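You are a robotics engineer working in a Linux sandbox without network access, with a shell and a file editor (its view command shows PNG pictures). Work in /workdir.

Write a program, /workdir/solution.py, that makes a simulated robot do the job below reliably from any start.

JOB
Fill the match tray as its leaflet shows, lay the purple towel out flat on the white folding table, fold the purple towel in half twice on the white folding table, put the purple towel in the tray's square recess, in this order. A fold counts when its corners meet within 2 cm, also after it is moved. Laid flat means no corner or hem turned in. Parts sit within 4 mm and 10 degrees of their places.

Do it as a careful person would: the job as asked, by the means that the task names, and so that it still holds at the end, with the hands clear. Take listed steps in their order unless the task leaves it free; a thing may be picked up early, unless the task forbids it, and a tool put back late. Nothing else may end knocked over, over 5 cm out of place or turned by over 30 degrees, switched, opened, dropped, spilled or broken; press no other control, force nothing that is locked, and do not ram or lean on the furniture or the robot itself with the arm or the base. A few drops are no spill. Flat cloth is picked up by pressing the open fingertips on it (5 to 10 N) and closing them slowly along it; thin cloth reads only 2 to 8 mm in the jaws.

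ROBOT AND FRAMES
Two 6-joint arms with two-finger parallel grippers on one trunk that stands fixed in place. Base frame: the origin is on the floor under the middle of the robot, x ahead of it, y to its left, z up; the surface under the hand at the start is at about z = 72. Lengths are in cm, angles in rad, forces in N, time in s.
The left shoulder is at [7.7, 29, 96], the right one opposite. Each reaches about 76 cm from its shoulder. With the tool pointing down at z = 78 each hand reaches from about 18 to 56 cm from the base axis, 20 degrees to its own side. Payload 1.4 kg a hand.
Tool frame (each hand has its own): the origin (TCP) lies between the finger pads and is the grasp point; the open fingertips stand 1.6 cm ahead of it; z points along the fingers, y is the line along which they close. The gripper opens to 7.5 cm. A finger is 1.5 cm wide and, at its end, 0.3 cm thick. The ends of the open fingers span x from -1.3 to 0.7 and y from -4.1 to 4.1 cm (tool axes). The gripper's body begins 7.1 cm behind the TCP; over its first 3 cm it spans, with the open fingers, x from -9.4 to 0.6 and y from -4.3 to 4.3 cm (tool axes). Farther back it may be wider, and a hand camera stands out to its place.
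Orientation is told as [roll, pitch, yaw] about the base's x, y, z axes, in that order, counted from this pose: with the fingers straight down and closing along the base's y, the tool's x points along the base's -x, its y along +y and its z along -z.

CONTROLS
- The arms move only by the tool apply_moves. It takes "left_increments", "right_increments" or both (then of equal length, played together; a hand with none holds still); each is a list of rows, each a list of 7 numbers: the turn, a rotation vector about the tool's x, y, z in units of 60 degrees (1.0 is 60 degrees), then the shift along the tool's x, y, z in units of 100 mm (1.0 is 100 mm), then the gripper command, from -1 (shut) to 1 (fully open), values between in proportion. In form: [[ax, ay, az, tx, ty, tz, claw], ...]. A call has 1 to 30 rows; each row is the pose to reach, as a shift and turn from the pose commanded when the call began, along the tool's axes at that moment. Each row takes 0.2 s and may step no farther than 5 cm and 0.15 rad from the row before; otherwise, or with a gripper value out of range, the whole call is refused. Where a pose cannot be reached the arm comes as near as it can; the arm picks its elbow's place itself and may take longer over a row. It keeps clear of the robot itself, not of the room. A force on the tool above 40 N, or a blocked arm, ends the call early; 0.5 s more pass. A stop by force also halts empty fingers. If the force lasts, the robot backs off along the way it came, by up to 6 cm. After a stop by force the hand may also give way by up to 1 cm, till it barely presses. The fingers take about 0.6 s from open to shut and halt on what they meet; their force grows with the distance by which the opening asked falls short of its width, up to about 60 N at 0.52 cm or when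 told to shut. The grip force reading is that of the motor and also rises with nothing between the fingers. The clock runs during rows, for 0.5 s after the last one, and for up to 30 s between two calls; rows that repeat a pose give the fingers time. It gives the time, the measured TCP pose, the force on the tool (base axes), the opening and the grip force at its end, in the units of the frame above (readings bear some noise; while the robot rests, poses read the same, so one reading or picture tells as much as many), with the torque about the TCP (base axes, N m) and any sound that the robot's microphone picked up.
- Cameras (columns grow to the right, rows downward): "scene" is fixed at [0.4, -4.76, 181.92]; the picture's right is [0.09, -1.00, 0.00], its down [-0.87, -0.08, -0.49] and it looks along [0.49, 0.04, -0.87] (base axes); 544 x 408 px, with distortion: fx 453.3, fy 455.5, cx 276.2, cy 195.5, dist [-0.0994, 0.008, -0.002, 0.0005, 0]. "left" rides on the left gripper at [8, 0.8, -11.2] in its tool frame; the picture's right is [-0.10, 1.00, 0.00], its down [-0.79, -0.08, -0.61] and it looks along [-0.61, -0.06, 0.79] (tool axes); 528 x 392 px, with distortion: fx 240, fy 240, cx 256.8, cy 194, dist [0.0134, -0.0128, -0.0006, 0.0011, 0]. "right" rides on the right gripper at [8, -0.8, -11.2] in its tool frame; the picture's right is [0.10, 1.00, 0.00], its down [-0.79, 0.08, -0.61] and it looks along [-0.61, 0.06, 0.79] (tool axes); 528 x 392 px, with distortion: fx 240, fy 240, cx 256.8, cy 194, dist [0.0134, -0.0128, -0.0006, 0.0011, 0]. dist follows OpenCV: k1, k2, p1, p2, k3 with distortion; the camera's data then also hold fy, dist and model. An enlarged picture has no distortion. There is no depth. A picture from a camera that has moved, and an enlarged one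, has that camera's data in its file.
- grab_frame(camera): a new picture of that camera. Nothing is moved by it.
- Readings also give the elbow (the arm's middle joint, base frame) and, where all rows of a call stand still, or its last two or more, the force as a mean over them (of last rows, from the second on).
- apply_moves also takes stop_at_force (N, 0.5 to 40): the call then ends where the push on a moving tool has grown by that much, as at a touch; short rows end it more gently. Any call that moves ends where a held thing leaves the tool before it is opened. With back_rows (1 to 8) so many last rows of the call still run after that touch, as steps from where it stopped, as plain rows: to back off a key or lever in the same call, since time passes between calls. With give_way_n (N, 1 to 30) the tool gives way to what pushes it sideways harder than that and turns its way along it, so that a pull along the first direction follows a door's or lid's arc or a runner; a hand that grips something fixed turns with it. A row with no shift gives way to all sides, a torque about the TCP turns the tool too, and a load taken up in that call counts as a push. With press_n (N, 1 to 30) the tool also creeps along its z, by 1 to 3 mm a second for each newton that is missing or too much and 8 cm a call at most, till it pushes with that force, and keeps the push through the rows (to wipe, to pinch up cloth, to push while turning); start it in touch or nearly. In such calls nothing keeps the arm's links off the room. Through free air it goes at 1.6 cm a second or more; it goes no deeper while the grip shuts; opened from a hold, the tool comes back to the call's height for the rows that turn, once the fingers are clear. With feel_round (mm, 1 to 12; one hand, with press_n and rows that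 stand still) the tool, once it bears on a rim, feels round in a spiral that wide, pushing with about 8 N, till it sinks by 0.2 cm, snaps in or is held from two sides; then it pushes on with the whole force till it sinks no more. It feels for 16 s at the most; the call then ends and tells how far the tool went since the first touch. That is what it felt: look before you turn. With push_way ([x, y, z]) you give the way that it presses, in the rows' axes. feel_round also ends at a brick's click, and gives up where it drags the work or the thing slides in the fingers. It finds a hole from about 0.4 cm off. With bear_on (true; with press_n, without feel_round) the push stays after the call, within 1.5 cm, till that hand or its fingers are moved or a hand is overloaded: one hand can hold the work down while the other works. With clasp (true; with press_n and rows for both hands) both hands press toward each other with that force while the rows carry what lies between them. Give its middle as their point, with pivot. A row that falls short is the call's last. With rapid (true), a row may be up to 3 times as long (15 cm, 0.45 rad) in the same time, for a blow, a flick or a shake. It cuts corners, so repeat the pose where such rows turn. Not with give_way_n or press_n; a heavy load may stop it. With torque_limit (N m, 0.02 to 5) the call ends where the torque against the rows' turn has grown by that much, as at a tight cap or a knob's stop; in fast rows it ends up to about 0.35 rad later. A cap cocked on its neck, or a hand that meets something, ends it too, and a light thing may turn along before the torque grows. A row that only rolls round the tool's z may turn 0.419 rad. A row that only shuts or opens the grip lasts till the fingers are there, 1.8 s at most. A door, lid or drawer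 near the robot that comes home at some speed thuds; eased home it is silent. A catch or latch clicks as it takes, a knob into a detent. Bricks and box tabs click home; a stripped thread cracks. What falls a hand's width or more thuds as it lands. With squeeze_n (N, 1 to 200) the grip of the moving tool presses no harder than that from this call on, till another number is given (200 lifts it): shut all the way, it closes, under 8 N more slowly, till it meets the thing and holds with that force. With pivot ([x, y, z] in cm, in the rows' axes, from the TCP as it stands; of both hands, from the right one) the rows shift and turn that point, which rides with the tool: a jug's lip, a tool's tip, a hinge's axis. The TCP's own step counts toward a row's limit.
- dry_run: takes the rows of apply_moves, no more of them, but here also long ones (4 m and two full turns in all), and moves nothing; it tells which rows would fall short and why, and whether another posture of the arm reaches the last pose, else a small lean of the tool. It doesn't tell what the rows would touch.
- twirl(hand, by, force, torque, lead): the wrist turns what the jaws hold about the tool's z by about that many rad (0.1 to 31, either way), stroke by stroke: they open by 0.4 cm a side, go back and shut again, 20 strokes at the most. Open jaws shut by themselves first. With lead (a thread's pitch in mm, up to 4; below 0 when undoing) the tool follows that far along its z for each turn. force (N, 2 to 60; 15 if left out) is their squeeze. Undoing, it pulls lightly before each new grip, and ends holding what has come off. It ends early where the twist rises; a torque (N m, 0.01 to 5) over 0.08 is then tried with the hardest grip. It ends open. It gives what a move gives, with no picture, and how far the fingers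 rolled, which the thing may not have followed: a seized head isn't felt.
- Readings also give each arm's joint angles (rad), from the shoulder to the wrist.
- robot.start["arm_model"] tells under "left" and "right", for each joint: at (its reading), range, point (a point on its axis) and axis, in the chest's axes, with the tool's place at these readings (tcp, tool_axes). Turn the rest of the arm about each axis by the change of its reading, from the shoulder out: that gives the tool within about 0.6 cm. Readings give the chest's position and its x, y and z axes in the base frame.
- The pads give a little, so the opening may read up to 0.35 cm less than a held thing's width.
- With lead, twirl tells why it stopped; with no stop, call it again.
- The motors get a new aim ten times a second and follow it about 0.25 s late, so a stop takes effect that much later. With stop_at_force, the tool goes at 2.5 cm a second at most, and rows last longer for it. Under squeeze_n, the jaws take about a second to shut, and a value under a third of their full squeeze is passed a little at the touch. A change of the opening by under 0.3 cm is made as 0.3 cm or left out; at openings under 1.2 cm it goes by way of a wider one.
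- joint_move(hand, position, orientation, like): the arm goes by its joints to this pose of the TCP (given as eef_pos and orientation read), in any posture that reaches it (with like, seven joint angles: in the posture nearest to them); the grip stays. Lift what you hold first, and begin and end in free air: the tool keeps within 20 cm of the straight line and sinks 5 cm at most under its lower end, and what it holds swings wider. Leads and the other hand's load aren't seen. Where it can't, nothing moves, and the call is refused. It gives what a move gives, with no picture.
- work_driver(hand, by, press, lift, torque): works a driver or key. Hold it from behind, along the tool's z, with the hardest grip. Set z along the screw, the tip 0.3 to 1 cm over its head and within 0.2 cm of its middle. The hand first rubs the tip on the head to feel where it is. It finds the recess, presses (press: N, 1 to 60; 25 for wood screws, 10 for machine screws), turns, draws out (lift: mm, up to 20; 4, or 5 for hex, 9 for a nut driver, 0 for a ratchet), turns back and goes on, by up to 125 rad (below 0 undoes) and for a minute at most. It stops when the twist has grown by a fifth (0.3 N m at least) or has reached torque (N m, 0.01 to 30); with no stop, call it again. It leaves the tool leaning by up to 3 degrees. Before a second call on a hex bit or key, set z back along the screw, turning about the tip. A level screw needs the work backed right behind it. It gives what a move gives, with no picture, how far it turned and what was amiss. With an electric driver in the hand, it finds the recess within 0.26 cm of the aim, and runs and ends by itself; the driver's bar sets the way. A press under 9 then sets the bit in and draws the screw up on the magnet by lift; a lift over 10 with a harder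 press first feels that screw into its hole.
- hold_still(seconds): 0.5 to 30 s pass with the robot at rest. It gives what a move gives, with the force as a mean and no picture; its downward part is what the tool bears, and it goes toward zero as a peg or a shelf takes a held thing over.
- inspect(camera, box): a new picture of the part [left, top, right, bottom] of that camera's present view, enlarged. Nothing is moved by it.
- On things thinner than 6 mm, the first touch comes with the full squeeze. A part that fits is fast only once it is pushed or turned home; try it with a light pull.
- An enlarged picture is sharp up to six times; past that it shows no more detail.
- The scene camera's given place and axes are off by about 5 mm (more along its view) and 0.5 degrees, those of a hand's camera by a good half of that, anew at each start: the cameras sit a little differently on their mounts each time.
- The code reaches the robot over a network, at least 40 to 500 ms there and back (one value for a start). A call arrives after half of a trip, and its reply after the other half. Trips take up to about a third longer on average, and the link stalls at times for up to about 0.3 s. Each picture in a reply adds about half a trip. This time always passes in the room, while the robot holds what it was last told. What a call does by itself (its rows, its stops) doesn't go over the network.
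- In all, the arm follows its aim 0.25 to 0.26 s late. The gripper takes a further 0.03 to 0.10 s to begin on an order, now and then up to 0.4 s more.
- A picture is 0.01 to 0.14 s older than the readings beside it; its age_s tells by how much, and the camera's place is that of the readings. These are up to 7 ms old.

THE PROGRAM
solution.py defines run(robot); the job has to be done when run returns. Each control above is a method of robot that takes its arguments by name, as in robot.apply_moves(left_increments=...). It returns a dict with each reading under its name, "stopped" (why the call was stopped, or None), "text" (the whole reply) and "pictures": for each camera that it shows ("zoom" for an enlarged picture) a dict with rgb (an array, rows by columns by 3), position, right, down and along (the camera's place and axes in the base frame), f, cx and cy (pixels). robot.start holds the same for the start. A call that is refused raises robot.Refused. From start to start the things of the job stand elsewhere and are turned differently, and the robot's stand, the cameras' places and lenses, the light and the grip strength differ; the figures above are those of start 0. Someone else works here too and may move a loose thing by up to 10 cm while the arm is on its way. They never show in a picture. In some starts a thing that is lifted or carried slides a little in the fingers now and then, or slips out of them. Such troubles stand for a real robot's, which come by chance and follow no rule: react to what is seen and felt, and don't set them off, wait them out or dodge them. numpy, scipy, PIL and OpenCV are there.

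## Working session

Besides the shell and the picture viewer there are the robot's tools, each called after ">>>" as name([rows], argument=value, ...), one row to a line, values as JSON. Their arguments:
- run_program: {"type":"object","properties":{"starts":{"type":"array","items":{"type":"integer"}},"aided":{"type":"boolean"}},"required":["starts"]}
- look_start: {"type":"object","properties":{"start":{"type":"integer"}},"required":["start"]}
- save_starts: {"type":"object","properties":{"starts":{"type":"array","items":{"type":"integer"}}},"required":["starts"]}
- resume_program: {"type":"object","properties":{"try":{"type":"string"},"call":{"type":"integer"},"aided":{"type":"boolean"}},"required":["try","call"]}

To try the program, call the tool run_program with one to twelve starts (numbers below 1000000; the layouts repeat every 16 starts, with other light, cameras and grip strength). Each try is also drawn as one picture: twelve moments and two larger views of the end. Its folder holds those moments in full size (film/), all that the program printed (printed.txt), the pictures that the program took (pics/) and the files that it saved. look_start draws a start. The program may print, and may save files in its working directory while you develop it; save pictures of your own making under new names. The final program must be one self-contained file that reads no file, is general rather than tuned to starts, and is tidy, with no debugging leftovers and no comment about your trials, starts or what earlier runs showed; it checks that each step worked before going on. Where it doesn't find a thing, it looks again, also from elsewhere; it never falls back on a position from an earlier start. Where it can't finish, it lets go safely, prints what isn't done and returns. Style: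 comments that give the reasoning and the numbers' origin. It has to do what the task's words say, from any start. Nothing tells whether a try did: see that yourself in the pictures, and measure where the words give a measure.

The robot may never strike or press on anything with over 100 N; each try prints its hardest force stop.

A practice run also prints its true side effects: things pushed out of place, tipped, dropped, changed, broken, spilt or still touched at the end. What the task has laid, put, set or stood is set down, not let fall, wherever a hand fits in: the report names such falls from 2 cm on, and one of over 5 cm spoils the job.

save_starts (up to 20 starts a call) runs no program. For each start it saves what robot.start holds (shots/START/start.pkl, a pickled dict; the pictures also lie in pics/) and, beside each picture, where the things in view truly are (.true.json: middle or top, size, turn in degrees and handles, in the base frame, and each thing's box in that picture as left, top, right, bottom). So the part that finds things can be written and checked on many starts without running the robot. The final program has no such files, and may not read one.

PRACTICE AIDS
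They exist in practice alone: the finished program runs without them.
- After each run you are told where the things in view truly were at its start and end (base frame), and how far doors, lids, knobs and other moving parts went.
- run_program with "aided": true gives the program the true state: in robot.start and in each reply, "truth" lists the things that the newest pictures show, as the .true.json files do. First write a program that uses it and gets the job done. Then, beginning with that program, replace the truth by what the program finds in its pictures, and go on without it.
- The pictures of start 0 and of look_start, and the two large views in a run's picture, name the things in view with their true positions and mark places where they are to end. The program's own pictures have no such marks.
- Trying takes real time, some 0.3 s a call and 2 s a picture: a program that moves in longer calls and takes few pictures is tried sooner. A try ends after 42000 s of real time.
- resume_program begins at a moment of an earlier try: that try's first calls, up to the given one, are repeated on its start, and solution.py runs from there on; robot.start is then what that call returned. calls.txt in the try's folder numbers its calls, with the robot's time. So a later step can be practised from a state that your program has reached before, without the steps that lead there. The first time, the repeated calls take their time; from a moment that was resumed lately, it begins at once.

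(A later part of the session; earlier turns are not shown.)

```bash
cd /workdir && sed -n 1,260p src/50_fill.py
```

```text
# ------------------------------------------------------------------------------------- what stands on the table

# The robot's own shelf, measured in side views, and the 7 mm that the robot keeps from it.
SHELF = np.array([[-9.0, -46.0, 80.8], [16.7, 46.0, 88.9]])
LEAFLET = 28.0      # the leaflet's foot lies this far along the tray from its middle, and it leans away from there


@functools.cache
def gripper_points(arm, opening):
    """Points all over the outside of the fingers, the gripper's body, the wrist and the camera, in the tool's axes."""
    points = []
    for z in np.arange(TIP, FINGER[-1, 0], -0.75):
        low, high, thick = (np.interp(-z, -FINGER[:, 0], FINGER[:, i]) for i in (1, 2, 3))
        points += [(x, sign * (opening / 2 + y), z) for x in np.linspace(low, high, 2 + int((high - low) / 1.5))
                   for y in (0, thick) for sign in (-1, 1)]
    points += itertools.product(np.linspace(-9.4, 0.7, 5), np.linspace(-5, 5, 5), (-6.5, -9.0))
    points += [(-4.4 + 3.6 * d[0], 3.6 * d[1], z) for d in ring(np.zeros(3), 1, 8)[0] for z in (-12, -16, -20)]
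    points += [(x, 0, -11.8) for x in (1, 3, 5)]
    points += itertools.product((7.2, 10.4), np.sign(arm.eye[1]) * 0.8 + np.array([-1.6, 1.6]), (-10.5, -13.7))
    return np.array(points)


def outside_box(points, low, high):
    return np.linalg.norm(np.maximum(np.maximum(low - points, points - high), 0), axis=-1)


class Table:
    """The tray, the parts and the towel, as last seen."""

    def __init__(self, rig, tray):
        self.rig, self.tray, self.first_tray = rig, tray, tray
        self.parts = [Part(name) for name in KINDS]
        self.towel = np.zeros((0, 2))
        self.chart = self.room = None

    def holds(self, place):
        """Whether a place is in front of the robot and of the leaflet, not far from the tray and within reach."""
        u, v, _ = self.first_tray.local(place)
        return (place[0] > 12 and u < LEAFLET and abs(v) < 62
                and min(norm((place - shoulder)[:2]) for shoulder in SHOULDER.values()) < 72)

    def covered(self, view, parts, margin=0.25):
        """Where the robot or one of these parts covers a picture."""
        mask = view.hidden.copy()
        for part in parts:
            if part.centre is not None:
                mask |= hull_mask(view, part.contour(view, part.centre, part.axes), margin)
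        return mask

    def note(self, view):
        """Takes in where a picture shows the parts that are not in the tray yet."""
        corners = self.tray.corners()
        tray = hull_mask(view, np.r_[corners, corners - 1.8 * UP], 0.7)
        for part in sorted(self.parts, key=lambda part: not (part.ball and part.colour)):
            if part.seated:
                continue
            # A sliver of a ball has the colour of the pick or the shaper; wood and felt have those of three parts.
            others = [other for other in self.parts if other is not part and (other.seated or other.ball and other.colour)]
            blocked = self.covered(view, others, 0.5)
            if part.name in ('green chalk', 'timer', 'shaper'):
                blocked |= tray
            for likeness, centre, yaw in sorted(part.sightings(view, blocked), key=lambda seen: -seen[0]):
                if likeness > 0.45 and self.holds(centre) and all(norm(centre - no) > 1.5 for no in part.refuted):
                    same = part.centre is not None and norm(centre - part.centre) < 3
                    if likeness > min(part.likeness - 0.1 * same, 0.7):
                        part.centre, part.axes, part.likeness = centre, rot([0, 0, yaw]), likeness
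                    break

    def overview(self):
        """Parks the arms and takes in the table from the scene camera, with the towel and the bare ground."""
        rig = self.rig
        area = np.array([self.tray.point(u, v, TABLE) for u in (-20, LEAFLET) for v in (10, 52)])
        rig.park(*rig.arms.values(), clear=area)
        whole = rig.look()
        self.chart, self.room = bare_table(whole)
        self.towel = self.chart.xy[::3, ::3][self.chart.draw(whole, purple(whole), TABLE + 1.5)[::3, ::3] > 0.5]
        self.note(rig.look(None, area, 2.0))
        return whole

    def search(self, wanted):
        """Looks from one place after another until all the wanted parts have been seen clearly."""
        def found():
            return all(part.likeness > 0.6 for part in wanted)

        whole = self.overview()
        if not found():
            self.note(whole)
        for u, v in (-9, 25), (10, 25), (-9, 43), (12, 43), (-5, 0), (10, 0), (0, 62):
            views = self.views_of(self.tray.point(u, v, TABLE))
            while not found() and (view := next(views, None)):
                self.note(view)

    @staticmethod
    def lookout(arm, target, distance):
        """The pose, as upright as the arm allows, from which a hand's camera shows a place; or None."""
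        poses = (vantage(arm, target, heading(target - SHOULDER[arm.side]) + turn * DEG, tilt * DEG, distance)
                 for turn in (0, 30, -30) for tilt in (0, 8, 15, 25, 35, -10))
        return next(((p, R) for p, R in poses if arm.slack(p, R) > 0.1 and p[0] > 22 and p[2] > 84
                     and (p + R @ arm.eye)[2] > 94), None)

    def views_of(self, target, distance=34, margin=None):
        """Yields a picture of a place from each hand that can get one, the nearer arm first."""
        for arm in sorted(self.rig.arms.values(), key=lambda arm: norm(target - SHOULDER[arm.side])):
            pose = self.lookout(arm, target, distance)
            if pose:
                self.rig.go(arm, *pose, OPEN)
                yield self.rig.look(arm, margin and [target], margin)

    def clearance(self, points, skip=None, ground=True):
        """How near some points come to the parts (but skip), the shelf, the leaflet and, with ground, tray and table."""
        u, v, z = self.first_tray.local(points).T
        gaps = [outside_box(points, *SHELF), np.maximum(LEAFLET + 0.6 * (z - TABLE) - u, abs(v - 10) - 24)]
        if ground:
            half = np.array([*TRAY_HALF, 0])
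            gaps += [z - TABLE - 0.3, outside_box(self.tray.local(points), -half, half + TRAY_TOP * UP)]
        for part in self.parts:
            if part is not skip and part.centre is not None:
                own = (points - part.centre) @ part.axes
                if part.ball:
                    gaps.append(np.linalg.norm(own, axis=1) - BALL)
                else:
                    beside = np.hypot(own[:, 0], own[:, 1]) - part.half * (1.3 if part.square else 1)
                    gaps.append(np.hypot(np.maximum(beside, 0), np.maximum(abs(own[:, 2]) - part.height / 2, 0)))
        return min(gap.min() for gap in gaps)

    def measure_tray(self, view, carried=(), reaches=(0.6, 0.35, 0.2, 0.12)):
        """Fits the tray in a hand's picture, leaving out what the parts hide. Returns the fitted view, or None."""
        view = copy.copy(view)
        view.hidden = self.covered(view, [part for part in self.parts if part.seated] + list(carried), 0.35)
        fitted, quality = self.tray.fit(view, 0.006, 0.4, reaches)
        return fitted if quality > 0.55 else None

    def update_tray(self, arm, carried=()):
        """Finds the tray again from above, also if it has been moved; the parts in it go along."""
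        for attempt in range(3):
            view = self.rig.look(arm)
            fitted = self.measure_tray(view, carried, (1.0, 0.6, 0.35, 0.2))
            tray = self.tray.as_seen(view, fitted) if fitted else Tray.spot(self.rig.look() if attempt else view, self.tray)
            if tray:
                self.tray = tray
                for part in self.parts:
                    if part.seated:
                        part.centre, part.axes = part.seat(tray), tray.axes
            if fitted:
                return
        raise Trouble('the tray could not be found again')


# ---------------------------------------------------------------------------------------------- filling the tray

TILTS = (-38, -30, -20, -10, 0, 8, 15, 22, 28, 34)    # degrees
LEAN = 14 * DEG     # a part goes into its pocket leaning so, which puts its low edge 4 to 8 mm ahead of the high one
SQUEEZE = 30.0      # N; some ten times a ball's weight, and gentle enough for the chalk's card box


def width_in(part, axes, R):
    """How wide a part is between the jaws."""
    return 2 * part.half * (abs(R[:, 1] @ axes[:, :2]).sum() if part.square else 1)


def jaws_for(part, axes, R):
    """The opening that takes a part in with 8 mm to spare on each side."""
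    return min(OPEN, width_in(part, axes, R) + 1.6)


def hand_for(part, centre, R):
    """Where the TCP must be to hold an upright part or a ball with its middle there."""
    if part.ball:
        return centre - R @ [-0.3, 0, 0.5]
    # The fingertips take the top 1.2 to 2.2 cm only, so that they stay above the tray when the part is down in it.
    depth = min(part.height - 2.05, 1.6)
    return centre + (part.height / 2 - depth) * UP - R @ [0, 0, 1.2]


def hover_for(part, R):
    """The step from a grasp up to where the hand waits and looks, with the fingertips 2 cm over the part."""
    return (6.5 if part.ball else 4.0) * way_up(R)


def best_lean(table, arm, part, seat, R, body):
    """The side toward which a held part can best lean as it enters its pocket, as (room, slack, direction).

    It leans along the jaws, where its place in the hand is least well known; chalk leans onto a corner.
    """
    options, foot = [], at(seat, TRAY_FLOOR)
    for turn in (45, -45, 135, -135) if part.square else (0, 180):
        low = toward(hand_yaw(R) + turn * DEG)
        lean, p = rot(LEAN * np.cross(UP, low)), hand_for(part, seat, R)
        options.append((table.clearance(at(seat, TRAY_TOP - 0.4) + (p + body @ R.T - foot) @ lean.T, part, False),
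                        arm.slack(at(seat, TRAY_TOP) + lean @ (p - foot), lean @ R), low))
    return max(options, key=lambda option: min(option[0], 1.1, 6 * option[1] - 0.1) + 0.3 * R[:, 2] @ option[2])


def attitudes(part, centre, axes, askew):
    """The hand's axes that could hold a part, as (extra cost, tilt, axes). With askew, chalk is taken by its edges too."""
    for turn, tilt in itertools.product(range(0, 360, 15), TILTS):
        R = attitude(heading(axes[:, 0]) + turn * DEG, tilt * DEG)
        if not part.square or turn % 90 == 0:
            yield 0.0, tilt, R
        elif askew:
            yield 1.5, tilt, R
        if part.ball and centre[0] < 26 and tilt in (-20, 0, 15, 28):
            for lean in 15, 27, 39:     # a ball near the shelf is also taken with the hand leaning out
                yield lean / 80, tilt, rot([0, lean * DEG, 0]) @ R


def stances(table, arm, part, centre, axes, seating=False, askew=False):
    """The ways in which an arm can hold a part at a place, as (cost, tilt, axes of the hand), the best first."""
    radial, result = heading(centre - SHOULDER[arm.side]), []
    for cost, tilt, R in attitudes(part, centre, axes, askew):
        p, hover = hand_for(part, centre, R), hover_for(part, R)
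        slack = min(arm.slack(p, R), arm.slack(p + hover, R))
        if slack < 0.04:
            continue
        shape = gripper_points(arm, round(jaws_for(part, axes, R) - 0.7 * seating, 1))
        body = p + shape @ R.T
        room = min(table.clearance(body, part, not seating), table.clearance(np.r_[body + hover / 2, body + hover], part))
        if seating and not part.ball:
            room, slack = map(min, (room, slack), best_lean(table, arm, part, centre, R, shape))
        if room < 0.25 or slack < 0.04:
            continue
        sight = np.linspace(centre, p + R @ arm.eye + (0 if seating else hover), 12)[2:]
        towel = np.linalg.norm(table.towel[:, None] - body[shape[:, 2] > 0, :2], axis=-1).min(initial=9)
        result.append((cost + 0.035 * abs(tilt - 10) + 0.08 * seating * max(0, tilt - 20) + 0.25 * abs(wrap(heading(-R[:, 0]) - radial))
                       + 4 * max(0, 0.3 - slack) + 2 * max(0, 1.1 - room) + 0.4 * max(0, 2.5 - towel)
                       + 0.6 * max(0, 1.3 - table.clearance(sight, part, False)), tilt, R))
    return sorted(result, key=lambda stance: stance[0])


def best_move(table, part, start, goal, seating):
    """The cheapest way to carry a part from start to goal, each (middle, axes).

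    An upright part must keep its lean in the jaws, so the hand needs the same tilt at both ends.
    Returns (cost, arm, axes of the hand at the start, axes of the hand at the goal), or None.
    """
    options = []
    for arm in table.rig.arms.values():
        puts = stances(table, arm, part, *goal, seating)
        takes = stances(table, arm, part, *start, askew=not seating) if puts else []
        for tilt in TILTS:
            take = next((stance for stance in takes if stance[1] == tilt), None)
            put = next((stance for stance in puts if part.ball or stance[1] == tilt), None)
            if take and put:
                options.append((take[0] + put[0], arm, take[2], put[2]))
    return min(options, key=lambda option: option[0], default=None)


def plan(table, part):
    """How to take a part to its seat, or else to a free place from which that can be done.

    Returns (cost, arm, axes of the hand at the start, axes of the hand at the goal, the free place or None), or None.
    """
    start, seat = (part.centre, part.axes), (part.seat(table.tray), table.tray.axes)
    direct = best_move(table, part, start, seat, True)
    options = [(*direct, None)] if direct else []
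    if direct and (direct[0] < 3.5 or part.ball):
        return options[0]
    places = [at(xy, TABLE + part.height / 2) for xy in table.chart.xy[::6, ::6][table.room[::6, ::6] > 3.5]]
```

```bash
cd /workdir && sed -n 260,500p src/50_fill.py
```

```text
    places = [at(xy, TABLE + part.height / 2) for xy in table.chart.xy[::6, ::6][table.room[::6, ::6] > 3.5]]
    places = [place for place in places if table.holds(place) and place[0] > 27 and table.tray.local(place)[1] > 15
              and table.clearance(place[None], part, False) > 5]
    places.sort(key=lambda place: max(norm(place - seat[0]), norm(place - part.centre)) + place[0] / 2)
    for place in places[:24:4]:
        goal = place, rot([0, 0, heading(place - SHOULDER['right'])])
        first = best_move(table, part, start, goal, False)
        onward = first and best_move(table, part, goal, seat, True)
        if onward:
            options.append((first[0] + onward[0] + 1, *first[1:], place))
        if len(options) >= 3:
            break
    return min(options, key=lambda option: option[0], default=None)


def close_look(table, arm, part):
    """Measures a part twice from the hand that hovers over it. Returns whether it lies still, where it was expected."""
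    def fit(view, guess):
        level = TABLE + part.height / 2
        centre, axes, quality = part.fit(view, at(guess, level), part.axes, [1, 1, 0.4 if part.ball else 0.25],
                                         [0, 0, 0.3 * part.square], (0.9, 0.5, 0.25, 0.12))
        # A ball may lie 7 mm higher, on its rest. The others' height is better known than their size tells it.
        return centre if part.ball else view.on_plane(view.project(centre), level), axes, quality

    expected, part.likeness = part.centre, 0.0
    whole = table.rig.look(arm)
    table.note(whole)
    if norm((part.centre - expected)[:2]) > 1.8:
        return False
    first = fit(whole, part.centre)[0]
    centre, axes, quality = fit(table.rig.look(arm, [first], part.height / 2 + 2.0), first)
    if quality < (0.25 if part.likeness > 0.45 else 0.5):
        part.refuted.append(expected)
        part.centre, part.likeness = None, 0.0
        return False
    part.centre, part.axes, part.likeness = centre, axes, 0.9
    return norm((centre - first)[:2]) < 0.8


def take_part(table, arm, part, R):
    """Picks a part up. Returns its pose in the tool's axes, or None if it has to be looked for again."""
    rig, hover, opening, before = table.rig, hover_for(part, R), jaws_for(part, part.axes, R), part.axes
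    if rig.go(arm, hand_for(part, part.centre, R) + hover, R, opening) or not close_look(table, arm, part):
        return None
    if part.square:
        turn = wrap(heading(part.axes[:, 0]) - heading(before[:, 0]), math.pi / 2)
        if abs(turn) > 12 * DEG:
            return None
        R = rot([0, 0, turn]) @ R
    p = hand_for(part, part.centre, R)
    if rig.move({arm: arm.path((p + 0.7 * hover, R), (p, R), step=1.3, rows=2)}):
        return None
    rig.settle(arm, p, R)
    p, R, _ = arm.pose
    hold = (part.centre - p) @ R * [1, 0, 1], R.T @ part.axes
    rig.grip({arm: 0.0}, 2, squeeze_n=SQUEEZE)
    if not holding(arm, part) or rig.move({arm: arm.path((p + 0.4 * hover, R), step=1.0)}) or not holding(arm, part):
        let_go(rig, arm, opening, hover)
        return None
    return hold


def holding(arm, part):
    """Whether the jaws are as far apart as the part is wide; the pads give by up to 3.5 mm."""
    return 2 * part.half - 0.5 < arm.gap < 2 * part.half * (1.42 if part.square else 1) + 0.3


def let_go(rig, arm, opening, step):
    rig.grip({arm: opening})
    p, R, _ = arm.pose
    rig.move({arm: arm.path((p + step, R), step=1.6)})
    rig.renew(arm)


def upright(part, hold, R, axes):
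    """The tool's axes, turned a little so that the held part stands upright and, if square, square to these axes."""
    if part.ball:
        return R
    R = rot(np.cross(R @ hold[1][:, 2], UP)) @ R
    if part.square:
        R = rot([0, 0, wrap(heading(axes[:, 0]) - heading(R @ hold[1][:, 0]), math.pi / 2)]) @ R
    return R


def sight_seat(table, arm, part, hold):
    """Where a held part's pocket is, as this hand sees it in one enlarged picture: its mouth and its axes."""
    mouth = at(part.seat(table.tray), TRAY_TOP)
    p, R, _ = arm.pose
    part.centre, part.axes = p + R @ hold[0], R @ hold[1]
    view = table.rig.look(arm, [mouth, part.centre], 5.0)
    fitted = table.measure_tray(view, [part]) or view
    # The part too was placed by where its ray met a level plane, so an error in the hand's height cancels.
    return view.on_plane(fitted.project(mouth), TRAY_TOP), view.R @ fitted.R.T @ table.tray.axes


def seat_ball(table, arm, part, hold, R):
    """Lowers a ball into its hole, where it has 2 cm of room and centres itself. Returns whether it got there."""
    p = part.seat(table.tray) - R @ hold[0]
    return not table.rig.move({arm: arm.path((p + 2 * UP, R), step=2.0) + glide((p + 2 * UP, R, 0), (p, R, 0), 0.5)})


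def seat_in_pocket(table, arm, part, hold, R, miss):
    """Puts a held part into its pocket; miss (cm) shifts the first touch. Returns whether it reached the floor.

    A pocket is only 1 mm wider on each side, less than the joints' friction lets the arm aim. So the part leans, dips
    its low edge in well clear of the wall, is pushed against that wall, which lines it up, and is righted as it sinks.
    The pushes are 2 to 4 N: more than the joints' friction, less than what would slide the tray.
    """
    rig = table.rig
    mouth, axes = at(part.seat(table.tray), TRAY_TOP), table.tray.axes
    low = best_lean(table, arm, part, part.seat(table.tray), R, gripper_points(arm, arm.gap + 0.9))[2]
    aside, foot = np.cross(UP, low), hold[0] - part.height / 2 * hold[1][:, 2]
    start = (miss[0] - 0.65) * low + miss[1] * aside

    def pose(place, lean):
        """The tool's pose with the middle of the part's foot at that place."""
        leaning = rot(lean * aside) @ upright(part, hold, R, axes)
        return place - leaning @ foot, leaning

    def where():
        return arm.pose[0] + arm.pose[1] @ foot

    def push(step, lean, *forces):
        """Moves the foot on by a step, if nothing holds it, with these forces (toward the low side, aside, down)."""
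        goal = pose(where() + step, lean)
        rig.move({arm: arm.path(*[arm.pushing(*goal, np.array([low, aside, -UP]).T @ force) for force in forces],
                                step=0.6, rows=2)}, touching=True)
        return where()[2] - TRAY_TOP

    if rig.move({arm: arm.path(pose(mouth + start + 1.5 * UP, LEAN), step=1.6, rows=2)}):
        return False
    mouth, axes = sight_seat(table, arm, part, hold)
    rig.move({arm: arm.path(pose(mouth + start + 0.8 * UP, LEAN), pose(mouth + start + 0.1 * UP, LEAN), step=0.4, rows=2)},
             touching=True)
    touch = where()[2] - TRAY_TOP
    for _ in range(3):
        before, touch = touch, push(-0.1 * UP, LEAN, (0, 0, 1.5))
        if touch > before - 0.2:
            break
    push(0.5 * low, LEAN, (1.0, 0, 2.5), (2.5, 0, 2.5))
    if (where() - mouth) @ low < 0:     # friction has held it short of the wall
        push(0.3 * low, LEAN, (3.5, 0, 1.5))
    push(0.2 * low, LEAN, (2.5, 2, 2.5), (2.5, -2, 2.5), (2.5, 0, 2.5))
    if norm((where() - mouth)[:2]) > 1.1:
        return False
    height = push(-0.3 * UP, 0.0, (1.5, 0, 3))
    for _ in range(3):
        before = height
        if height > TRAY_FLOOR - TRAY_TOP + 0.15:
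            height = push(-0.2 * UP, 0.0, (0, 2, 3.5), (-2, 0, 3.5), (0, -2, 3.5), (2, 0, 3.5), (0, 0, 4))
        if height > before - 0.15:
            break
    # The floor is 1.4 cm under the rim. A part that has slid in the jaws still shows that drop after its first touch.
    seated = height < -0.8 or height < touch - 1.05
    if seated:
        push(0 * UP, 0.0, (0, 0, 1))
    return seated


def check_seated(table, view, part):
    """Whether a picture shows a part in its seat. A pocket leaves no choice of place, so it only has to be still there."""
    part.centre, part.axes = part.seat(table.tray), table.tray.axes
    fitted = table.measure_tray(view, [part]) or view
    if part.ball:
        fitted.hidden = view.hidden
        centre, _, quality = part.fit(fitted, part.centre, part.axes, [0.5, 0.5, 0.05], [0, 0, 0], (0.5, 0.3, 0.15))
        part.seated = quality > 0.35 and norm((centre - part.centre)[:2]) < 0.6
    else:
        top = ring(at(part.centre, TRAY_FLOOR + part.height), 0.7 * part.half, 12)[0]
        part.seated = sample(part.tint(view), fitted.project(top)).mean() > 0.5
    return part.seated


def set_down(table, arm, part, hold, centre, R):
    """Stands a held part on the table."""
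    rig = table.rig
    R = upright(part, hold, R, R @ hold[1])
    p = centre - R @ hold[0]
    rig.go(arm, p + 2 * UP, R)
    rig.move({arm: arm.path((p - 0.1 * UP, R), step=0.5)}, touching=True)
    part.centre, part.axes = arm.pose[0] + arm.pose[1] @ hold[0], rot([0, 0, heading(R @ hold[1][:, 0])])
    let_go(rig, arm, min(OPEN, arm.gap + 1.4), hover_for(part, R))


def fetch(table, part):
    """One attempt to bring a part nearer to its seat. Returns False if there is none to make."""
    for _ in range(2):
        if part.centre is None:
            table.search([part])
        if part.centre is None:
            part.refuted.clear()
    move = part.centre is not None and plan(table, part)
    if move:
        carry_part(table, part, *move[1:])
    return bool(move)


def carry_part(table, part, arm, R_take, R_put, place):
    """Picks a part up and seats it or, given a place, stands it there. One that won't go in is put back."""
    rig = table.rig
    hold = take_part(table, arm, part, R_take)
    if hold is None:
        return
    if place is not None:
        set_down(table, arm, part, hold, place, R_put)
        return
    origin = part.centre
    try:
        for miss in (0, 0), (-0.5, 0.25), (0.45, -0.25), (0, 0):
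            rig.go(arm, at(hand_for(part, part.seat(table.tray), R_put), 85.0), R_put)
            if not holding(arm, part):
                break
            p, R, _ = arm.pose
            part.centre, part.axes = p + R @ hold[0], R @ hold[1]
            table.update_tray(arm, [part])
            if seat_ball(table, arm, part, hold, R_put) if part.ball else seat_in_pocket(table, arm, part, hold, R_put, miss):
                let_go(rig, arm, min(OPEN, arm.gap + 1.0), 1.2 * hover_for(part, R_put))
                seat = part.seat(table.tray)
                views = itertools.chain([rig.look(arm, [seat], 6.0)], table.views_of(seat, 30, 12))
                any(check_seated(table, view, part) for view in views)
                break
    finally:
        if arm.opening == 0 and holding(arm, part):
            set_down(table, arm, part, hold, origin, R_take)
        elif not part.seated:
            part.centre, part.likeness = None, 0.0


def fill_tray(table):
    """Goes through the leaflet's steps. Within a step, a part that its neighbour shuts in waits for that neighbour."""
    table.search(table.parts)
    for step in table.parts[:3], table.parts[3:5], table.parts[5:]:
        for _ in range(5 * len(step)):
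            if not any(fetch(table, part) for part in step if not part.seated):
                break
        for part in step:
            if not part.seated:
                raise Trouble(f'the {part.name} is not in its place')
```

```bash
cd /workdir && cat src/60_outline.py && cat src/90_main.py
```

```text
# ---------------------------------------------------------------------------------------------- seeing the towel

TOWEL, LAYER = 25.8, 0.55   # the towel's side and thickness, measured in pictures


def cross(a, b):
    return a[..., 0] * b[..., 1] - a[..., 1] * b[..., 0]


def line_through(points):
    """The best line through points in the plane: its middle, its way from first to last, and their scatter about it."""
    middle = points.mean(0)
    _, spread, axes = np.linalg.svd(points - middle, full_matrices=False)
    return middle, axes[0] * np.sign(axes[0] @ (points[-1] - points[0])), spread[1] / math.sqrt(len(points))


def square_about(middle, half, yaw=0.0, count=2):
    """A grid of count by count points that fills a level square."""
    shares = np.linspace(-half, half, count)
    return middle + np.array([(x, y, 0) for x in shares for y in shares]) @ rot([0, 0, yaw]).T


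def towel_middle(view):
    """The middle of the largest purple patch in a picture, as a list of one point or of none."""
    chart = Chart((10, -70), (85, 80), 0.5)
    mask = (chart.draw(view, purple(view), TABLE + 1.0) > 0.5).astype(np.uint8)
    blobs = cv2.findContours(mask, cv2.RETR_EXTERNAL, cv2.CHAIN_APPROX_SIMPLE)[0]
    area, middle = max(map(hull_area, blobs), key=lambda blob: blob[0], default=(0, None))
    return [at(chart.places(middle), TABLE)] if area * chart.cell ** 2 > 25 else []


def corner_spread(view, corner, diagonal, layers):
    """How far apart the corners of a stack's layers lie, seen from above; None if the picture doesn't show that place.

    Rays fan out from inside the corner. On each, the first sharp step in brightness is the top layer's rim and the end
    of the purple is the whole stack's. The corners are the outermost points of these two rims.
    """
    radii, ways = np.arange(0, 9, 0.03), np.array([toward(heading(diagonal) + turn * DEG) for turn in range(-48, 49)])
    top, middle = (corner + level * LAYER * UP - 5.5 * diagonal + ways[:, None] * radii[:, None]
                   for level in (layers - 0.1, layers / 2))
    if sample(view.hidden, view.project(top[20:-20, :220]), 1).any() or unit(view.c - corner)[2] < math.cos(28 * DEG):
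        return None
    brightness = np.log(sample(view.rgb.mean(2), view.project(top)) + 0.03)
    slope = abs(gaussian_filter(brightness, (0.7, 1.3), (0, 1))) / 0.03
    # Wrinkles change the brightness by less than 55 percent per cm; the innermost 1.8 cm tell the grain.
    step = (slope > max(0.55, 7 * np.median(slope[:, :60]))) & (radii > 1)
    beyond = np.logical_and.accumulate(sample(purple(view), view.project(middle))[:, ::-1] < 0.5, 1)[:, ::-1]
    corners = []
    for fan, edge, rays in (top, step, [48]), (middle, beyond, [21, 48, 75]):
        rim = fan[np.arange(len(fan)), median_filter(edge.argmax(1), 5)]
        corners += list(rim[(rim @ ways[rays].T).argmax(0), :2])
    return cdist(corners, corners).max()


class Outline:
    """The towel's footprint around middle: points 1 mm apart, counter-clockwise, and which of them are in plain sight."""

    def __init__(self, views, middle, half, layers=1):
        chart, self.ground, self.layers = Chart(middle - half, middle + half, 0.07), middle[2], layers
        cloth = unseen = 1.0
        # A place lies under the cloth if its foot and its top look purple in every picture that shows them.
        # That leaves out the cloth's sides, and much of what a heap hides behind itself.
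        levels = self.ground + 0.05, self.ground + layers * LAYER
        for view in views:
            tint, hidden = purple(view), cv2.dilate(view.hidden, np.ones((5, 5), np.uint8)).astype(np.float32)
            blind = np.maximum(*(chart.draw(view, hidden, z, 1.0) for z in levels))
            cloth = np.minimum(cloth, np.maximum(blind, np.minimum(*(chart.draw(view, tint, z) for z in levels))))
            unseen = np.minimum(unseen, blind)
        unseen[[0, -1]] = unseen[:, [0, -1]] = 1
        mask = ((cloth > 0.5) & (unseen < 0.5)).astype(np.uint8)
        contours = cv2.findContours(mask, cv2.RETR_EXTERNAL, cv2.CHAIN_APPROX_NONE)[0]
        contour = max(contours, key=cv2.contourArea, default=np.zeros((1, 1, 2), np.int32))
        rough = gaussian_filter1d(chart.places(contour[:, 0]), 1.0, axis=0, mode='wrap')
        way = np.r_[0, np.linalg.norm(np.diff(rough, axis=0), axis=1).cumsum()]
        self.points = np.array([np.interp(np.arange(0, way[-1] + 0.05, 0.1), way, k) for k in rough.T]).T
        self.seen = sample(cv2.dilate(unseen, np.ones((5, 5), np.uint8)), chart.pixels(self.points)) == 0
        self.area, self.middle = cv2.contourArea(contour) * chart.cell ** 2, at(self.points.mean(0), self.ground)
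        tangents = np.roll(self.points, -3, 0) - np.roll(self.points, 3, 0)
        self.normals = tangents[:, ::-1] * [1, -1] / np.maximum(np.linalg.norm(tangents, axis=1, keepdims=True), 1e-6)

    def rim(self, point, outward):
        """How far beyond a point lies the edge that faces outward; None if none is seen within 2.5 cm."""
        offsets = self.points - point[:2]
        beyond = offsets @ outward[:2]
        near = self.seen & (abs(cross(offsets, outward)) < 0.6) & (abs(beyond) < 2.5) & (self.normals @ outward[:2] > 0.7)
        return float(np.median(beyond[near])) if near.sum() > 3 else None

    def locate(self, point, sides, aside=0.0):
        """Finds a corner or a place on a hem again near where it is expected, given which ways its edges face; or None.

        With aside, the first edge is measured that far from the corner, and the second may be out of sight.
        """
        for back in 3.0, 1.4:
            steps = []
            for side, distance in zip(sides, (aside or back, back)):
                steps.append(self.rim(point - distance * (sum(sides) - side), side))
                point = point + (steps[-1] or 0.0) * side
        return None if None in steps[:1 if aside else 2] else point

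    def oblong(self):
        """The corners of the straight-sided figure that the towel makes, counter-clockwise; None if it makes none.

        A corner that is turned in by 2 cm each way leaves the figure's corner 1.4 cm outside the cloth.
        """
        if self.area < 80:
            return None
        box = cv2.boxPoints(cv2.minAreaRect(self.points.astype(np.float32))).astype(float)
        box = box[::int(np.sign(cross(box[1] - box[0], box[2] - box[1])))]
        lines = []
        for a, b in zip(box, np.roll(box, -1, 0)):
            share = (self.points - a) @ (b - a) / norm(b - a) ** 2
            own = self.seen & (abs(share - 0.5) < 0.42) & (cross(self.normals, unit(b - a)) > 0.7)
            if own.sum() < 3 * norm(b - a):
                return None
            lines.append(line_through(self.points[own]))
        corners = np.array([a + u * cross(b - a, v) / cross(u, v)
                            for (a, u, _), (b, v, _) in zip(lines, lines[1:] + lines[:1])])
        missing, wavy = cdist(self.points, corners).min(0).max(), max(line[2] for line in lines)
        # In a stack each layer has its own corners, which makes the figure less neat.
        neat = missing < 0.95 + 0.2 * self.layers and wavy < 0.33 + 0.07 * self.layers
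        return np.c_[corners, np.full(4, self.ground)] if neat else None

    def tips(self):
        """Where the outline comes to a point, as {index: (likeness to one of the towel's corners, place, sides)}.

        Folds make such points too, but theirs are rounded, or are not square.
        """
        points, count, found = self.points, len(self.points), {}
        before, after = (np.roll(points, k, 0) - points for k in (9, -9))
        angle = np.arctan2(cross(after, before), (after * before).sum(1)) % (2 * math.pi)
        for i in np.flatnonzero((angle == minimum_filter1d(angle, 25, mode='wrap')) & (angle < 150 * DEG)):
            legs = [(i + sign * np.arange(3, 17)) % count for sign in (1, -1)]
            if self.seen[np.r_[i, legs[0][:8], legs[1][:8]]].all():
                (a, u, bent_a), (b, v, bent_b) = (line_through(points[leg]) for leg in legs)
                blunt = norm(a + u * cross(b - a, v) / max(cross(u, v), 0.2) - points[i])
                askew = math.asin(np.clip(u @ v, -1, 1))
                likeness = math.exp(-(askew / (18 * DEG)) ** 2 - (blunt / 0.25) ** 2 - ((bent_a + bent_b) / 0.06) ** 2)
                found[i] = likeness, at(points[i], self.ground), [toward(heading(-u - v) + k * math.pi / 4) for k in (1, -1)]
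        return found

    def hem(self, start, sense):
        """For how many points the outline runs straight from one of them, forward (sense 1) or backward (-1)."""
        run = self.points[(start + sense * np.arange(round(10 * TOWEL) + 15)) % len(self.points)] - self.points[start]
        # A hem that lies flat bows by 3 percent at most.
        return next((n - 5 for n in range(30, len(run), 5)
                     if abs(cross(run[:n], unit(run[n]))).max() > 0.3 + 0.002 * n), len(run))


# ------------------------------------------------------------------------------------------------------ the job

STEPS = ('fill the tray', 'lay the towel flat', 'fold it in half', 'fold it in half again', 'put it in the recess')


def review(table):
    """Looks into the tray once more. A part that no picture shows in its seat counts as not seated again."""
    unseen = table.parts
    views = itertools.chain(*(table.views_of(table.tray.point(u, 0), 30, 16) for u in (10, 15)))
    while unseen and (view := next(views, None)):
        unseen = [part for part in unseen if not check_seated(table, view, part)]
    for part in unseen:
        part.centre, part.likeness = None, 0.0
    return not unseen


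def run(robot):
    rig, towel, undone = Rig(robot), None, STEPS
    try:
        table = Table(rig, calibrate(rig))
        fill_tray(table)
        undone, towel = STEPS[1:], Towel(table)
        towel.work()
        undone, towel = STEPS[:1], None
        if not review(table):
            fill_tray(table)
        print('The job is done.')
    except (Trouble, robot.Refused) as trouble:
        if towel and towel.folds is not None:
            undone = undone[towel.folds + 1:]
        print(f'Stopped, because {trouble}. Not done: {", ".join(undone)}.')
    rig.park(*rig.arms.values())
```

```bash
cd /workdir && cat src/70_cloth.py
```

```text
# ----------------------------------------------------------------------------------------------- handling cloth

# By the number of layers: how far inside the rim the inner finger presses, and how much higher than on one layer it
# stands there. Bent up into the jaws, a loose layer falls 0.8 cm short of the one above, so two need more bite.
# Four are scooped up at a crease, and these numbers only tell how they are laid down.
BITE, RISE = {1: 2.7, 2: 3.5, 4: 3.3}, {1: 0.0, 2: 0.45, 4: 1.3}
BESIDE = 0.6        # the outer finger comes down this far outside the rim
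SQUASHED = 0.3      # what one layer reads in the shut jaws, and under a pressing fingertip
PRESS = 6.5         # N; the task asks for 5 to 10
SCOOP = 58 * DEG    # a finger pushed along the table jams unless it leans by more than the angle of friction, about 45
GUARD = 2.5         # the robot stops arms that come about this near to each other
HOVER = 6.0         # from this height a hand's camera sees 2.5 cm past the place where the fingers will come down


class Mishap(Exception):
    """The cloth was not caught or has slipped, or an arm was stopped on its way."""


def pad(R):
    """The point, in the tool's axes, where the shut fingertips meet the table."""
    return np.array([0.1 + 0.55 * np.clip(-R[2, 0] / 0.15, -1, 1), 0.0, TIP])


def tip_pose(arm, point, R):
    R = arm.eased(point - R @ pad(R), R)
    return point - R @ pad(R), R


def tip_of(arm):
    p, R, _ = arm.pose
    return p + R @ pad(R)


class Grasp:
    """A place where the jaws straddle the cloth's rim: a corner or a spot on a hem, with the ways that the edges face.

    With aside, the fingers take the first of a corner's edges that far from the corner.
    """

    def __init__(self, point, sides, layers=1, aside=0.0, bite=None):
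        self.point, self.sides, self.layers, self.aside = point, sides, layers, aside
        self.diagonal = len(sides) == 2 and not aside
        self.inward = -unit(sum(sides) if self.diagonal else sides[0])
        self.yaw = heading(self.inward) + math.pi / 2       # of a hand that closes straight across the rim
        self.bite = bite or BITE[layers]
        self.wide, self.shut = self.bite + BESIDE, layers * SQUASHED
        self.rim = point - aside * sides[-1]
        self.spot = self.rim + self.bite * self.inward      # where the inner finger presses

    def shifted(self, step, deeper=0.0):
        return Grasp(self.point + step, self.sides, self.layers, self.aside, self.bite + deeper)

    def span(self, R):
        """The opening that puts the outer finger beside the cloth; jaws that are askew to a hem need more."""
        return self.wide if self.diagonal else self.wide / max(0.7, abs(R[:, 1] @ self.inward))

    def finger(self, R, opening):
        """The inner fingertip, which is the one on the cloth, in the tool's axes."""
        return pad(R) + [0, math.copysign(opening / 2, R[:, 1] @ self.inward), 0]

    def pose(self, R, opening, lift=0.0):
        """The tool's pose with the inner fingertip on the cloth, given the hand's axes with level jaws.

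        On a stack the hand rolls, so that the outer fingertip still reaches the table and gets under the last layer.
        """
        way, rise = math.copysign(1, R[:, 1] @ self.inward) * R[:, 1], RISE[self.layers]
        rolled = rot(math.asin(rise / max(opening, rise + 1.3)) * np.cross(way, UP)) @ R
        # Jaws that are askew to a corner's diagonal still have to cross it inside the cloth.
        inner = self.rim + 1.7 * (self.inward - (self.inward @ way) * way) + self.bite * way if self.diagonal else self.spot
        return inner + (rise + SQUASHED + lift) * UP - rolled @ self.finger(R, opening), rolled

    def scooping(self, R, inside, opening, lift=0.0):
        """The tool's pose and opening with the hand rolled far over and its lower fingertip that far inside the rim."""
        rolled = rot(SCOOP * np.cross(self.inward, UP)) @ R
        lower = self.rim + inside * self.inward + (SQUASHED + lift) * UP
        return lower - rolled @ (self.finger(R, opening) * [1, -1, 1]), rolled, opening

    def held(self, R):
        """The shut fingertips' place and the tool's axes."""
        p, rolled = self.pose(R, self.shut)
        return p + rolled @ pad(rolled), rolled

    def stances(self, table, arm, freedom):
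        """How an arm can pinch here, within freedom (degrees) of closing straight across: (cost, turn, tilt, axes)."""
        body = gripper_points(arm, self.wide)
        upper = np.tile(body[:, 2] < -4, 3)
        for turn, tilt in itertools.product(range(0, 360, 10), (-15, -7, 2, 10, 18, 25, 31, 36, 41)):
            askew, R = abs(wrap(turn, 180)), attitude(self.yaw + turn * DEG, tilt * DEG)
            if askew > freedom or arm.slack(*self.pose(R, self.wide)) < 0.05:
                continue
            poses = [self.pose(R, self.wide), self.pose(R, self.shut), self.pose(R, self.wide, HOVER)]
            slack, points = min(arm.slack(*pose) for pose in poses), np.concatenate([p + body @ axes.T for p, axes in poses])
            # All but the fingers stay above the ball rest, which is 1.2 cm high, and the tray.
            room = min(table.clearance(points, None, False), table.clearance(points[upper]) - 0.9)
            if slack > 0.05 and room > 0.6:
                yield askew / 40 + ((tilt - 10) / 26) ** 2 + 2 * max(0, 0.25 - slack) + max(0, 1.2 - room), turn, tilt, R

    def found_by(self, rig, arm):
        """The same grasp, measured again by a hand that is over it; None if that hand doesn't see the rim there."""
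        outline = Outline([rig.look(arm, [self.point, self.rim], 5.5)], self.rim, 7.0 + self.aside / 2, self.layers)
        point = outline.locate(self.point, self.sides, self.aside)
        if point is None:
            # A corner that is not square, or half hidden by the heap, still shows as the rim's outermost point.
            offsets = outline.points[outline.seen] - self.rim[:2]
            near = offsets[np.linalg.norm(offsets, axis=1) < 1.5]
            if not len(near):
                return None
            point = self.point + at(near[(near @ self.inward[:2] + 0.5 * np.linalg.norm(near, axis=1)).argmin()], 0)
        return self.shifted(point - self.point)


def spacing(poses):
    """How near two arms in these poses, {arm: (place, axes)}, come to each other."""
    if len(poses) < 2 or math.dist(*(pose[0] for pose in poses.values())) > 55:
        return 20.0
    clouds = []
    for arm, (p, R, *_) in poses.items():
        joints = arm.skeleton(arm.joints(p, R)[0])[0]
        clouds.append(np.r_[np.linspace(joints[0], joints[1], 6), np.linspace(joints[1], joints[2], 6)[1:], joints[3:4],
                            p + gripper_points(arm, 3.0) @ R.T])
    # The links are 10 cm thick; the robot's own guard gives the upper arms, with their motors, a wider berth.
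    radii = np.pad([7.0] * 6 + [5.0] * 6, (0, len(clouds[0]) - 12))
    return (cdist(*clouds) - radii - radii[:, None]).min()


def in_turns(paths):
    """Times the arms' rows, together or one after the other, so that they keep apart: (least spacing, rows)."""
    longest, options = max(map(len, paths.values())), []
    for late in None, *paths:
        waits = {arm: longest - len(rows) if late is None else longest * (arm is late) for arm, rows in paths.items()}
        timed = {arm: [arm.pose] * waits[arm] + rows for arm, rows in paths.items()}
        options.append((min(spacing({arm: rows[min(i, len(rows) - 1)] for arm, rows in timed.items()})
                            for i in range(3, 2 * longest + 3)), timed))
        if options[-1][0] > GUARD:
            break
    return max(options, key=lambda option: option[0])


def passable(table, curve):
    """Whether the arms can take the fingertips along curve(t) -> {arm: (point, axes)}."""
    for t in np.linspace(1, 0.1, 10):
        poses = {arm: tip_pose(arm, *stop) for arm, stop in curve(t).items()}
        if spacing(poses) < GUARD or any(
                arm.slack(p, R) < -0.01 or table.clearance(p + gripper_points(arm, 0.0) @ R.T, None, False) < 0.6
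                for arm, (p, R) in poses.items()):
            return False
    return True


def cheapest(options, count):
    """The cheapest ways to pick one option, (cost, ...), for each arm, {arm: options}: (cost, {arm: the rest of it})."""
    picks = heapq.nsmallest(count, itertools.product(*options.values()), key=lambda pick: sum(one[0] for one in pick))
    return [(sum(one[0] for one in pick), {arm: one[1:] for arm, one in zip(options, pick)}) for pick in picks]


def transfer(table, starts, ends, route, freedom, leeway, mirrored=False):
    """The best way to pinch the cloth at starts and lay it down at ends, each {arm: Grasp}, or None.

    The hands turn as the cloth does and keep their tilt, within leeway (degrees); in a fold, mirrored, it passes under the other finger.
    route makes the curve between the fingertips' poses at both ends. Returns (cost, first axes, last axes).
    """
    def clear(grasps, choices, count):
        """A few of the cheapest choices in which the arms keep apart, low and lifted."""
        return itertools.islice(((cost, pick) for cost, pick in cheapest(choices, count) if all(
            spacing({arm: grasps[arm].pose(pick[arm][0], grasps[arm].shut, lift) for arm in pick}) > GUARD + 0.5
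            for lift in (0, HOVER))), 0, count // 50, 3)

    options = {}
    for arm, start in starts.items():
        firsts, options[arm] = list(start.stances(table, arm, freedom)), []
        lasts = list(ends[arm].stances(table, arm, freedom + leeway)) if firsts else []
        for cost, turn, tilt, R in firsts:
            twists = [math.hypot(wrap(last[1] - (180 - turn if mirrored else turn), 360), last[2] - tilt) for last in lasts]
            # The hand takes the shorter way round, which must not lead through the stop of its roll joint.
            onward = [(0.6 * last[0] + twist / 30, last[3]) for last, twist in zip(lasts, twists) if twist <= leeway
                      and abs(swivel(arm, ends[arm].point, last[3]) - swivel(arm, start.point, R)) < 170 * DEG]
            if onward:
                options[arm].append((cost + min(one[0] for one in onward), R, onward))
        if not options[arm]:
            return None
    for cost, pick in clear(starts, options, 1800):
        for _, last in clear(ends, {arm: onward for arm, (_, onward) in pick.items()}, 600):
            axes = [{arm: one[0] for arm, one in choice.items()} for choice in (pick, last)]
            held = [{arm: grasps[arm].held(R) for arm, R in each.items()} for grasps, each in zip((starts, ends), axes)]
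            if passable(table, route(*held)):
                return cost, *axes
    return None


def swivel(arm, point, R):
    """The hand's yaw, counted on through the turret and the roll joint without ever wrapping round."""
    radial = heading(point - SHOULDER[arm.side])
    return radial + wrap(hand_yaw(R) - radial)


def blend(R0, R1, t):
    return R0 @ rot(t * rotvec(R0.T @ R1))


def follow(rig, curve, rows, start=0.0, end=1.0):
    """Takes the fingertips that hold the cloth along a curve, or a part of it."""
    stops = [curve(start + t * (end - start)) for t in ease(np.arange(1, rows + 1) / rows)]
    paths = {arm: [(*tip_pose(arm, *stop[arm]), 0.0) for stop in stops] for arm in stops[0]}
    if rig.move(paths, touching=True) or any(arm.gap < SQUASHED / 2 or norm(tip_of(arm) - point) > 3
                                             for arm, (point, _) in stops[-1].items()):
        raise Mishap


def in_step(stops, step):
    """Rows that take several arms to their stops, {arm: (place, axes, opening)}, in the same time."""
    count = max(len(arm.path(stop, step=step, rows=2)) for arm, stop in stops.items())
    return {arm: arm.path(stop, step=step, rows=count) for arm, stop in stops.items()}


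def trim(rig, stops):
    """Takes out the last millimetres by which friction leaves the arms off their stops."""
    for _ in range(2):
        if all(norm(arm.pose[0] - stop[0]) < 0.17 for arm, stop in stops.items()):
            break
        rig.move(in_step(stops, 0.4), touching=True)


def approach(rig, stops):
    """Brings the hands to their stops over the cloth; where their ways would cross, first to places farther apart."""
    rig.park(*(arm for arm in rig.arms.values() if len(stops) == 2 or arm not in stops))
    for arm in stops:
        rig.renew(arm)
    middle = np.mean([stop[0] for stop in stops.values()], 0)
    for apart in 0.0, 4.0, 8.0:
        paths = {arm: rig.over(arm, p + apart * unit(p - middle), *rest) for arm, (p, *rest) in stops.items()}
        least, paths = in_turns(paths)
        if least > GUARD - 0.5:
            break
    if least < GUARD - 0.5 or rig.move(paths) or apart and rig.move(in_step(stops, 2.0)):
        raise Mishap


def pinch(rig, grasps, axes):
    """Hovers, looks, presses the open fingertips on the cloth and closes them slowly; a hand that misses tries deeper.

    The inner finger stays where it is and the outer one sweeps the rim up against it, so the towel isn't dragged.
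    Returns for each arm the step from the grasp's point, as its camera saw it, to where the inner finger came down.
    """
    def stops(lift):
        return {arm: (*grasp.pose(axes[arm], grasp.span(axes[arm]), lift), grasp.span(axes[arm]))
                for arm, grasp in grasps.items()}

    def pressing(arm, opening, share):
        grasp = grasps[arm]
        force = -share * (PRESS + 0.8 * (grasp.layers - 1)) * UP
        return (*arm.pushing(*grasp.pose(axes[arm], max(opening, grasp.shut)), force), opening)

    approach(rig, stops(HOVER))
    bites = {}
    for _ in range(2):
        grasps = {arm: grasp.found_by(rig, arm) for arm, grasp in grasps.items()}
        if None in grasps.values():
            break
        spans = {arm: stop[2] for arm, stop in stops(0.0).items()}
        rig.move(in_step(stops(1.3), 1.6), touching=True)
        trim(rig, stops(1.3))
        rig.move(in_step(stops(0.3), 0.4), touching=True)
        rig.move({arm: [pressing(arm, spans[arm], share) for share in (0, 0.35, 0.7, 1)] for arm in grasps}, True)
        for arm, grasp in grasps.items():
            bites[arm] = at(arm.pose[0] + arm.pose[1] @ grasp.finger(axes[arm], spans[arm]) - grasp.point, 0.0)
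        # The gripper takes steps of 3 mm or more only, and none under 1.2 cm but the last.
        count = int((min(spans.values()) - 1.3) / 0.33) + 1
        if rig.move({arm: [pressing(arm, opening, 1) for opening in (*np.linspace(spans[arm], 1.3, count)[1:], 0, 0, 0)]
                     for arm in grasps}, True, squeeze_n=200):
            break
        grasps = {arm: grasp.shifted(0.0, 0.7) for arm, grasp in grasps.items() if arm.gap < 0.6 * SQUASHED}
        if not grasps:
            return bites
        rig.move(in_step(stops(HOVER), 1.2), touching=True)
    raise Mishap


def scoop(rig, arm, grasp, R):
    """Slides one fingertip along the table under a stack's crease while the other closes down on it.

    A pinch would bend the stack up into the jaws, which draws the upper layers out of line.
    """
    approach(rig, {arm: (*grasp.pose(R, 4.0, HOVER), 4.0)})
    grasp = grasp.found_by(rig, arm)
    if grasp is None or rig.move({arm: arm.path(*(grasp.scooping(R, -1.2, 4.0, lift) for lift in (3.5, 0.6)), step=1.6)}):
        raise Mishap
    p, rolled, _ = grasp.scooping(R, -1.2, 4.0)
    rig.move({arm: [(*arm.pushing(p, rolled, -force * UP), 4.0) for force in (0, 1.5, 3)]}, touching=True)
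    touch = np.clip(arm.pose[0][2] - p[2], -0.4, 0.4)
    # The upper fingertip comes down 2.8 cm inside the rim, and the lower one passes under it.
    rows = [grasp.scooping(R, inside, 4.0, touch) for inside in np.linspace(-1.2, 2.8 - 4.0 * math.cos(SCOOP), 6)]
    rows += [(*grasp.scooping(R, 2.8 - max(opening, 1.1) * math.cos(SCOOP), max(opening, 1.1), touch)[:2], opening)
             for opening in (*np.linspace(4.0, 1.6, 8)[1:], 0, 0, 0)]
    if rig.move({arm: [(*arm.pushing(p, axes, -1.5 * UP), opening) for p, axes, opening in rows]}, True,
                squeeze_n=200) or arm.gap < 2 * SQUASHED:
        raise Mishap


def unscoop(rig, arm, grasp):
    """The upper finger lifts off the stack, and the lower one slides out sideways from under it."""
    p, R, _ = arm.pose
    way = math.copysign(0.5, R[:, 1] @ grasp.inward) * R[:, 1]
    rows = [(p + (opening - arm.gap) * way, R, opening) for opening in (1.5, 2.0, 2.5, 3.0, 3.0)]
    rig.move({arm: rows + glide(rows[-1], (rows[-1][0] - 4 * grasp.inward + UP, R, 3.0), 0.6)}, touching=True)
    rig.move({arm: arm.path((arm.pose[0] + HOVER * UP, R), step=1.5)})


def release(rig, grasps, axes):
    """The pinch in reverse: one finger stays on the cloth while the other backs away, so that the rim can unroll."""
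    like = next(iter(grasps.values()))
    openings = np.arange(max(1.3, like.shut + 0.5), like.wide + 0.9, 0.45)
    rig.move({arm: [(*grasp.pose(axes[arm], opening), opening) for opening in openings] for arm, grasp in grasps.items()},
             touching=True)
    rig.move(in_step({arm: (*grasp.pose(axes[arm], openings[-1], HOVER), openings[-1]) for arm, grasp in grasps.items()}, 1.5))
```

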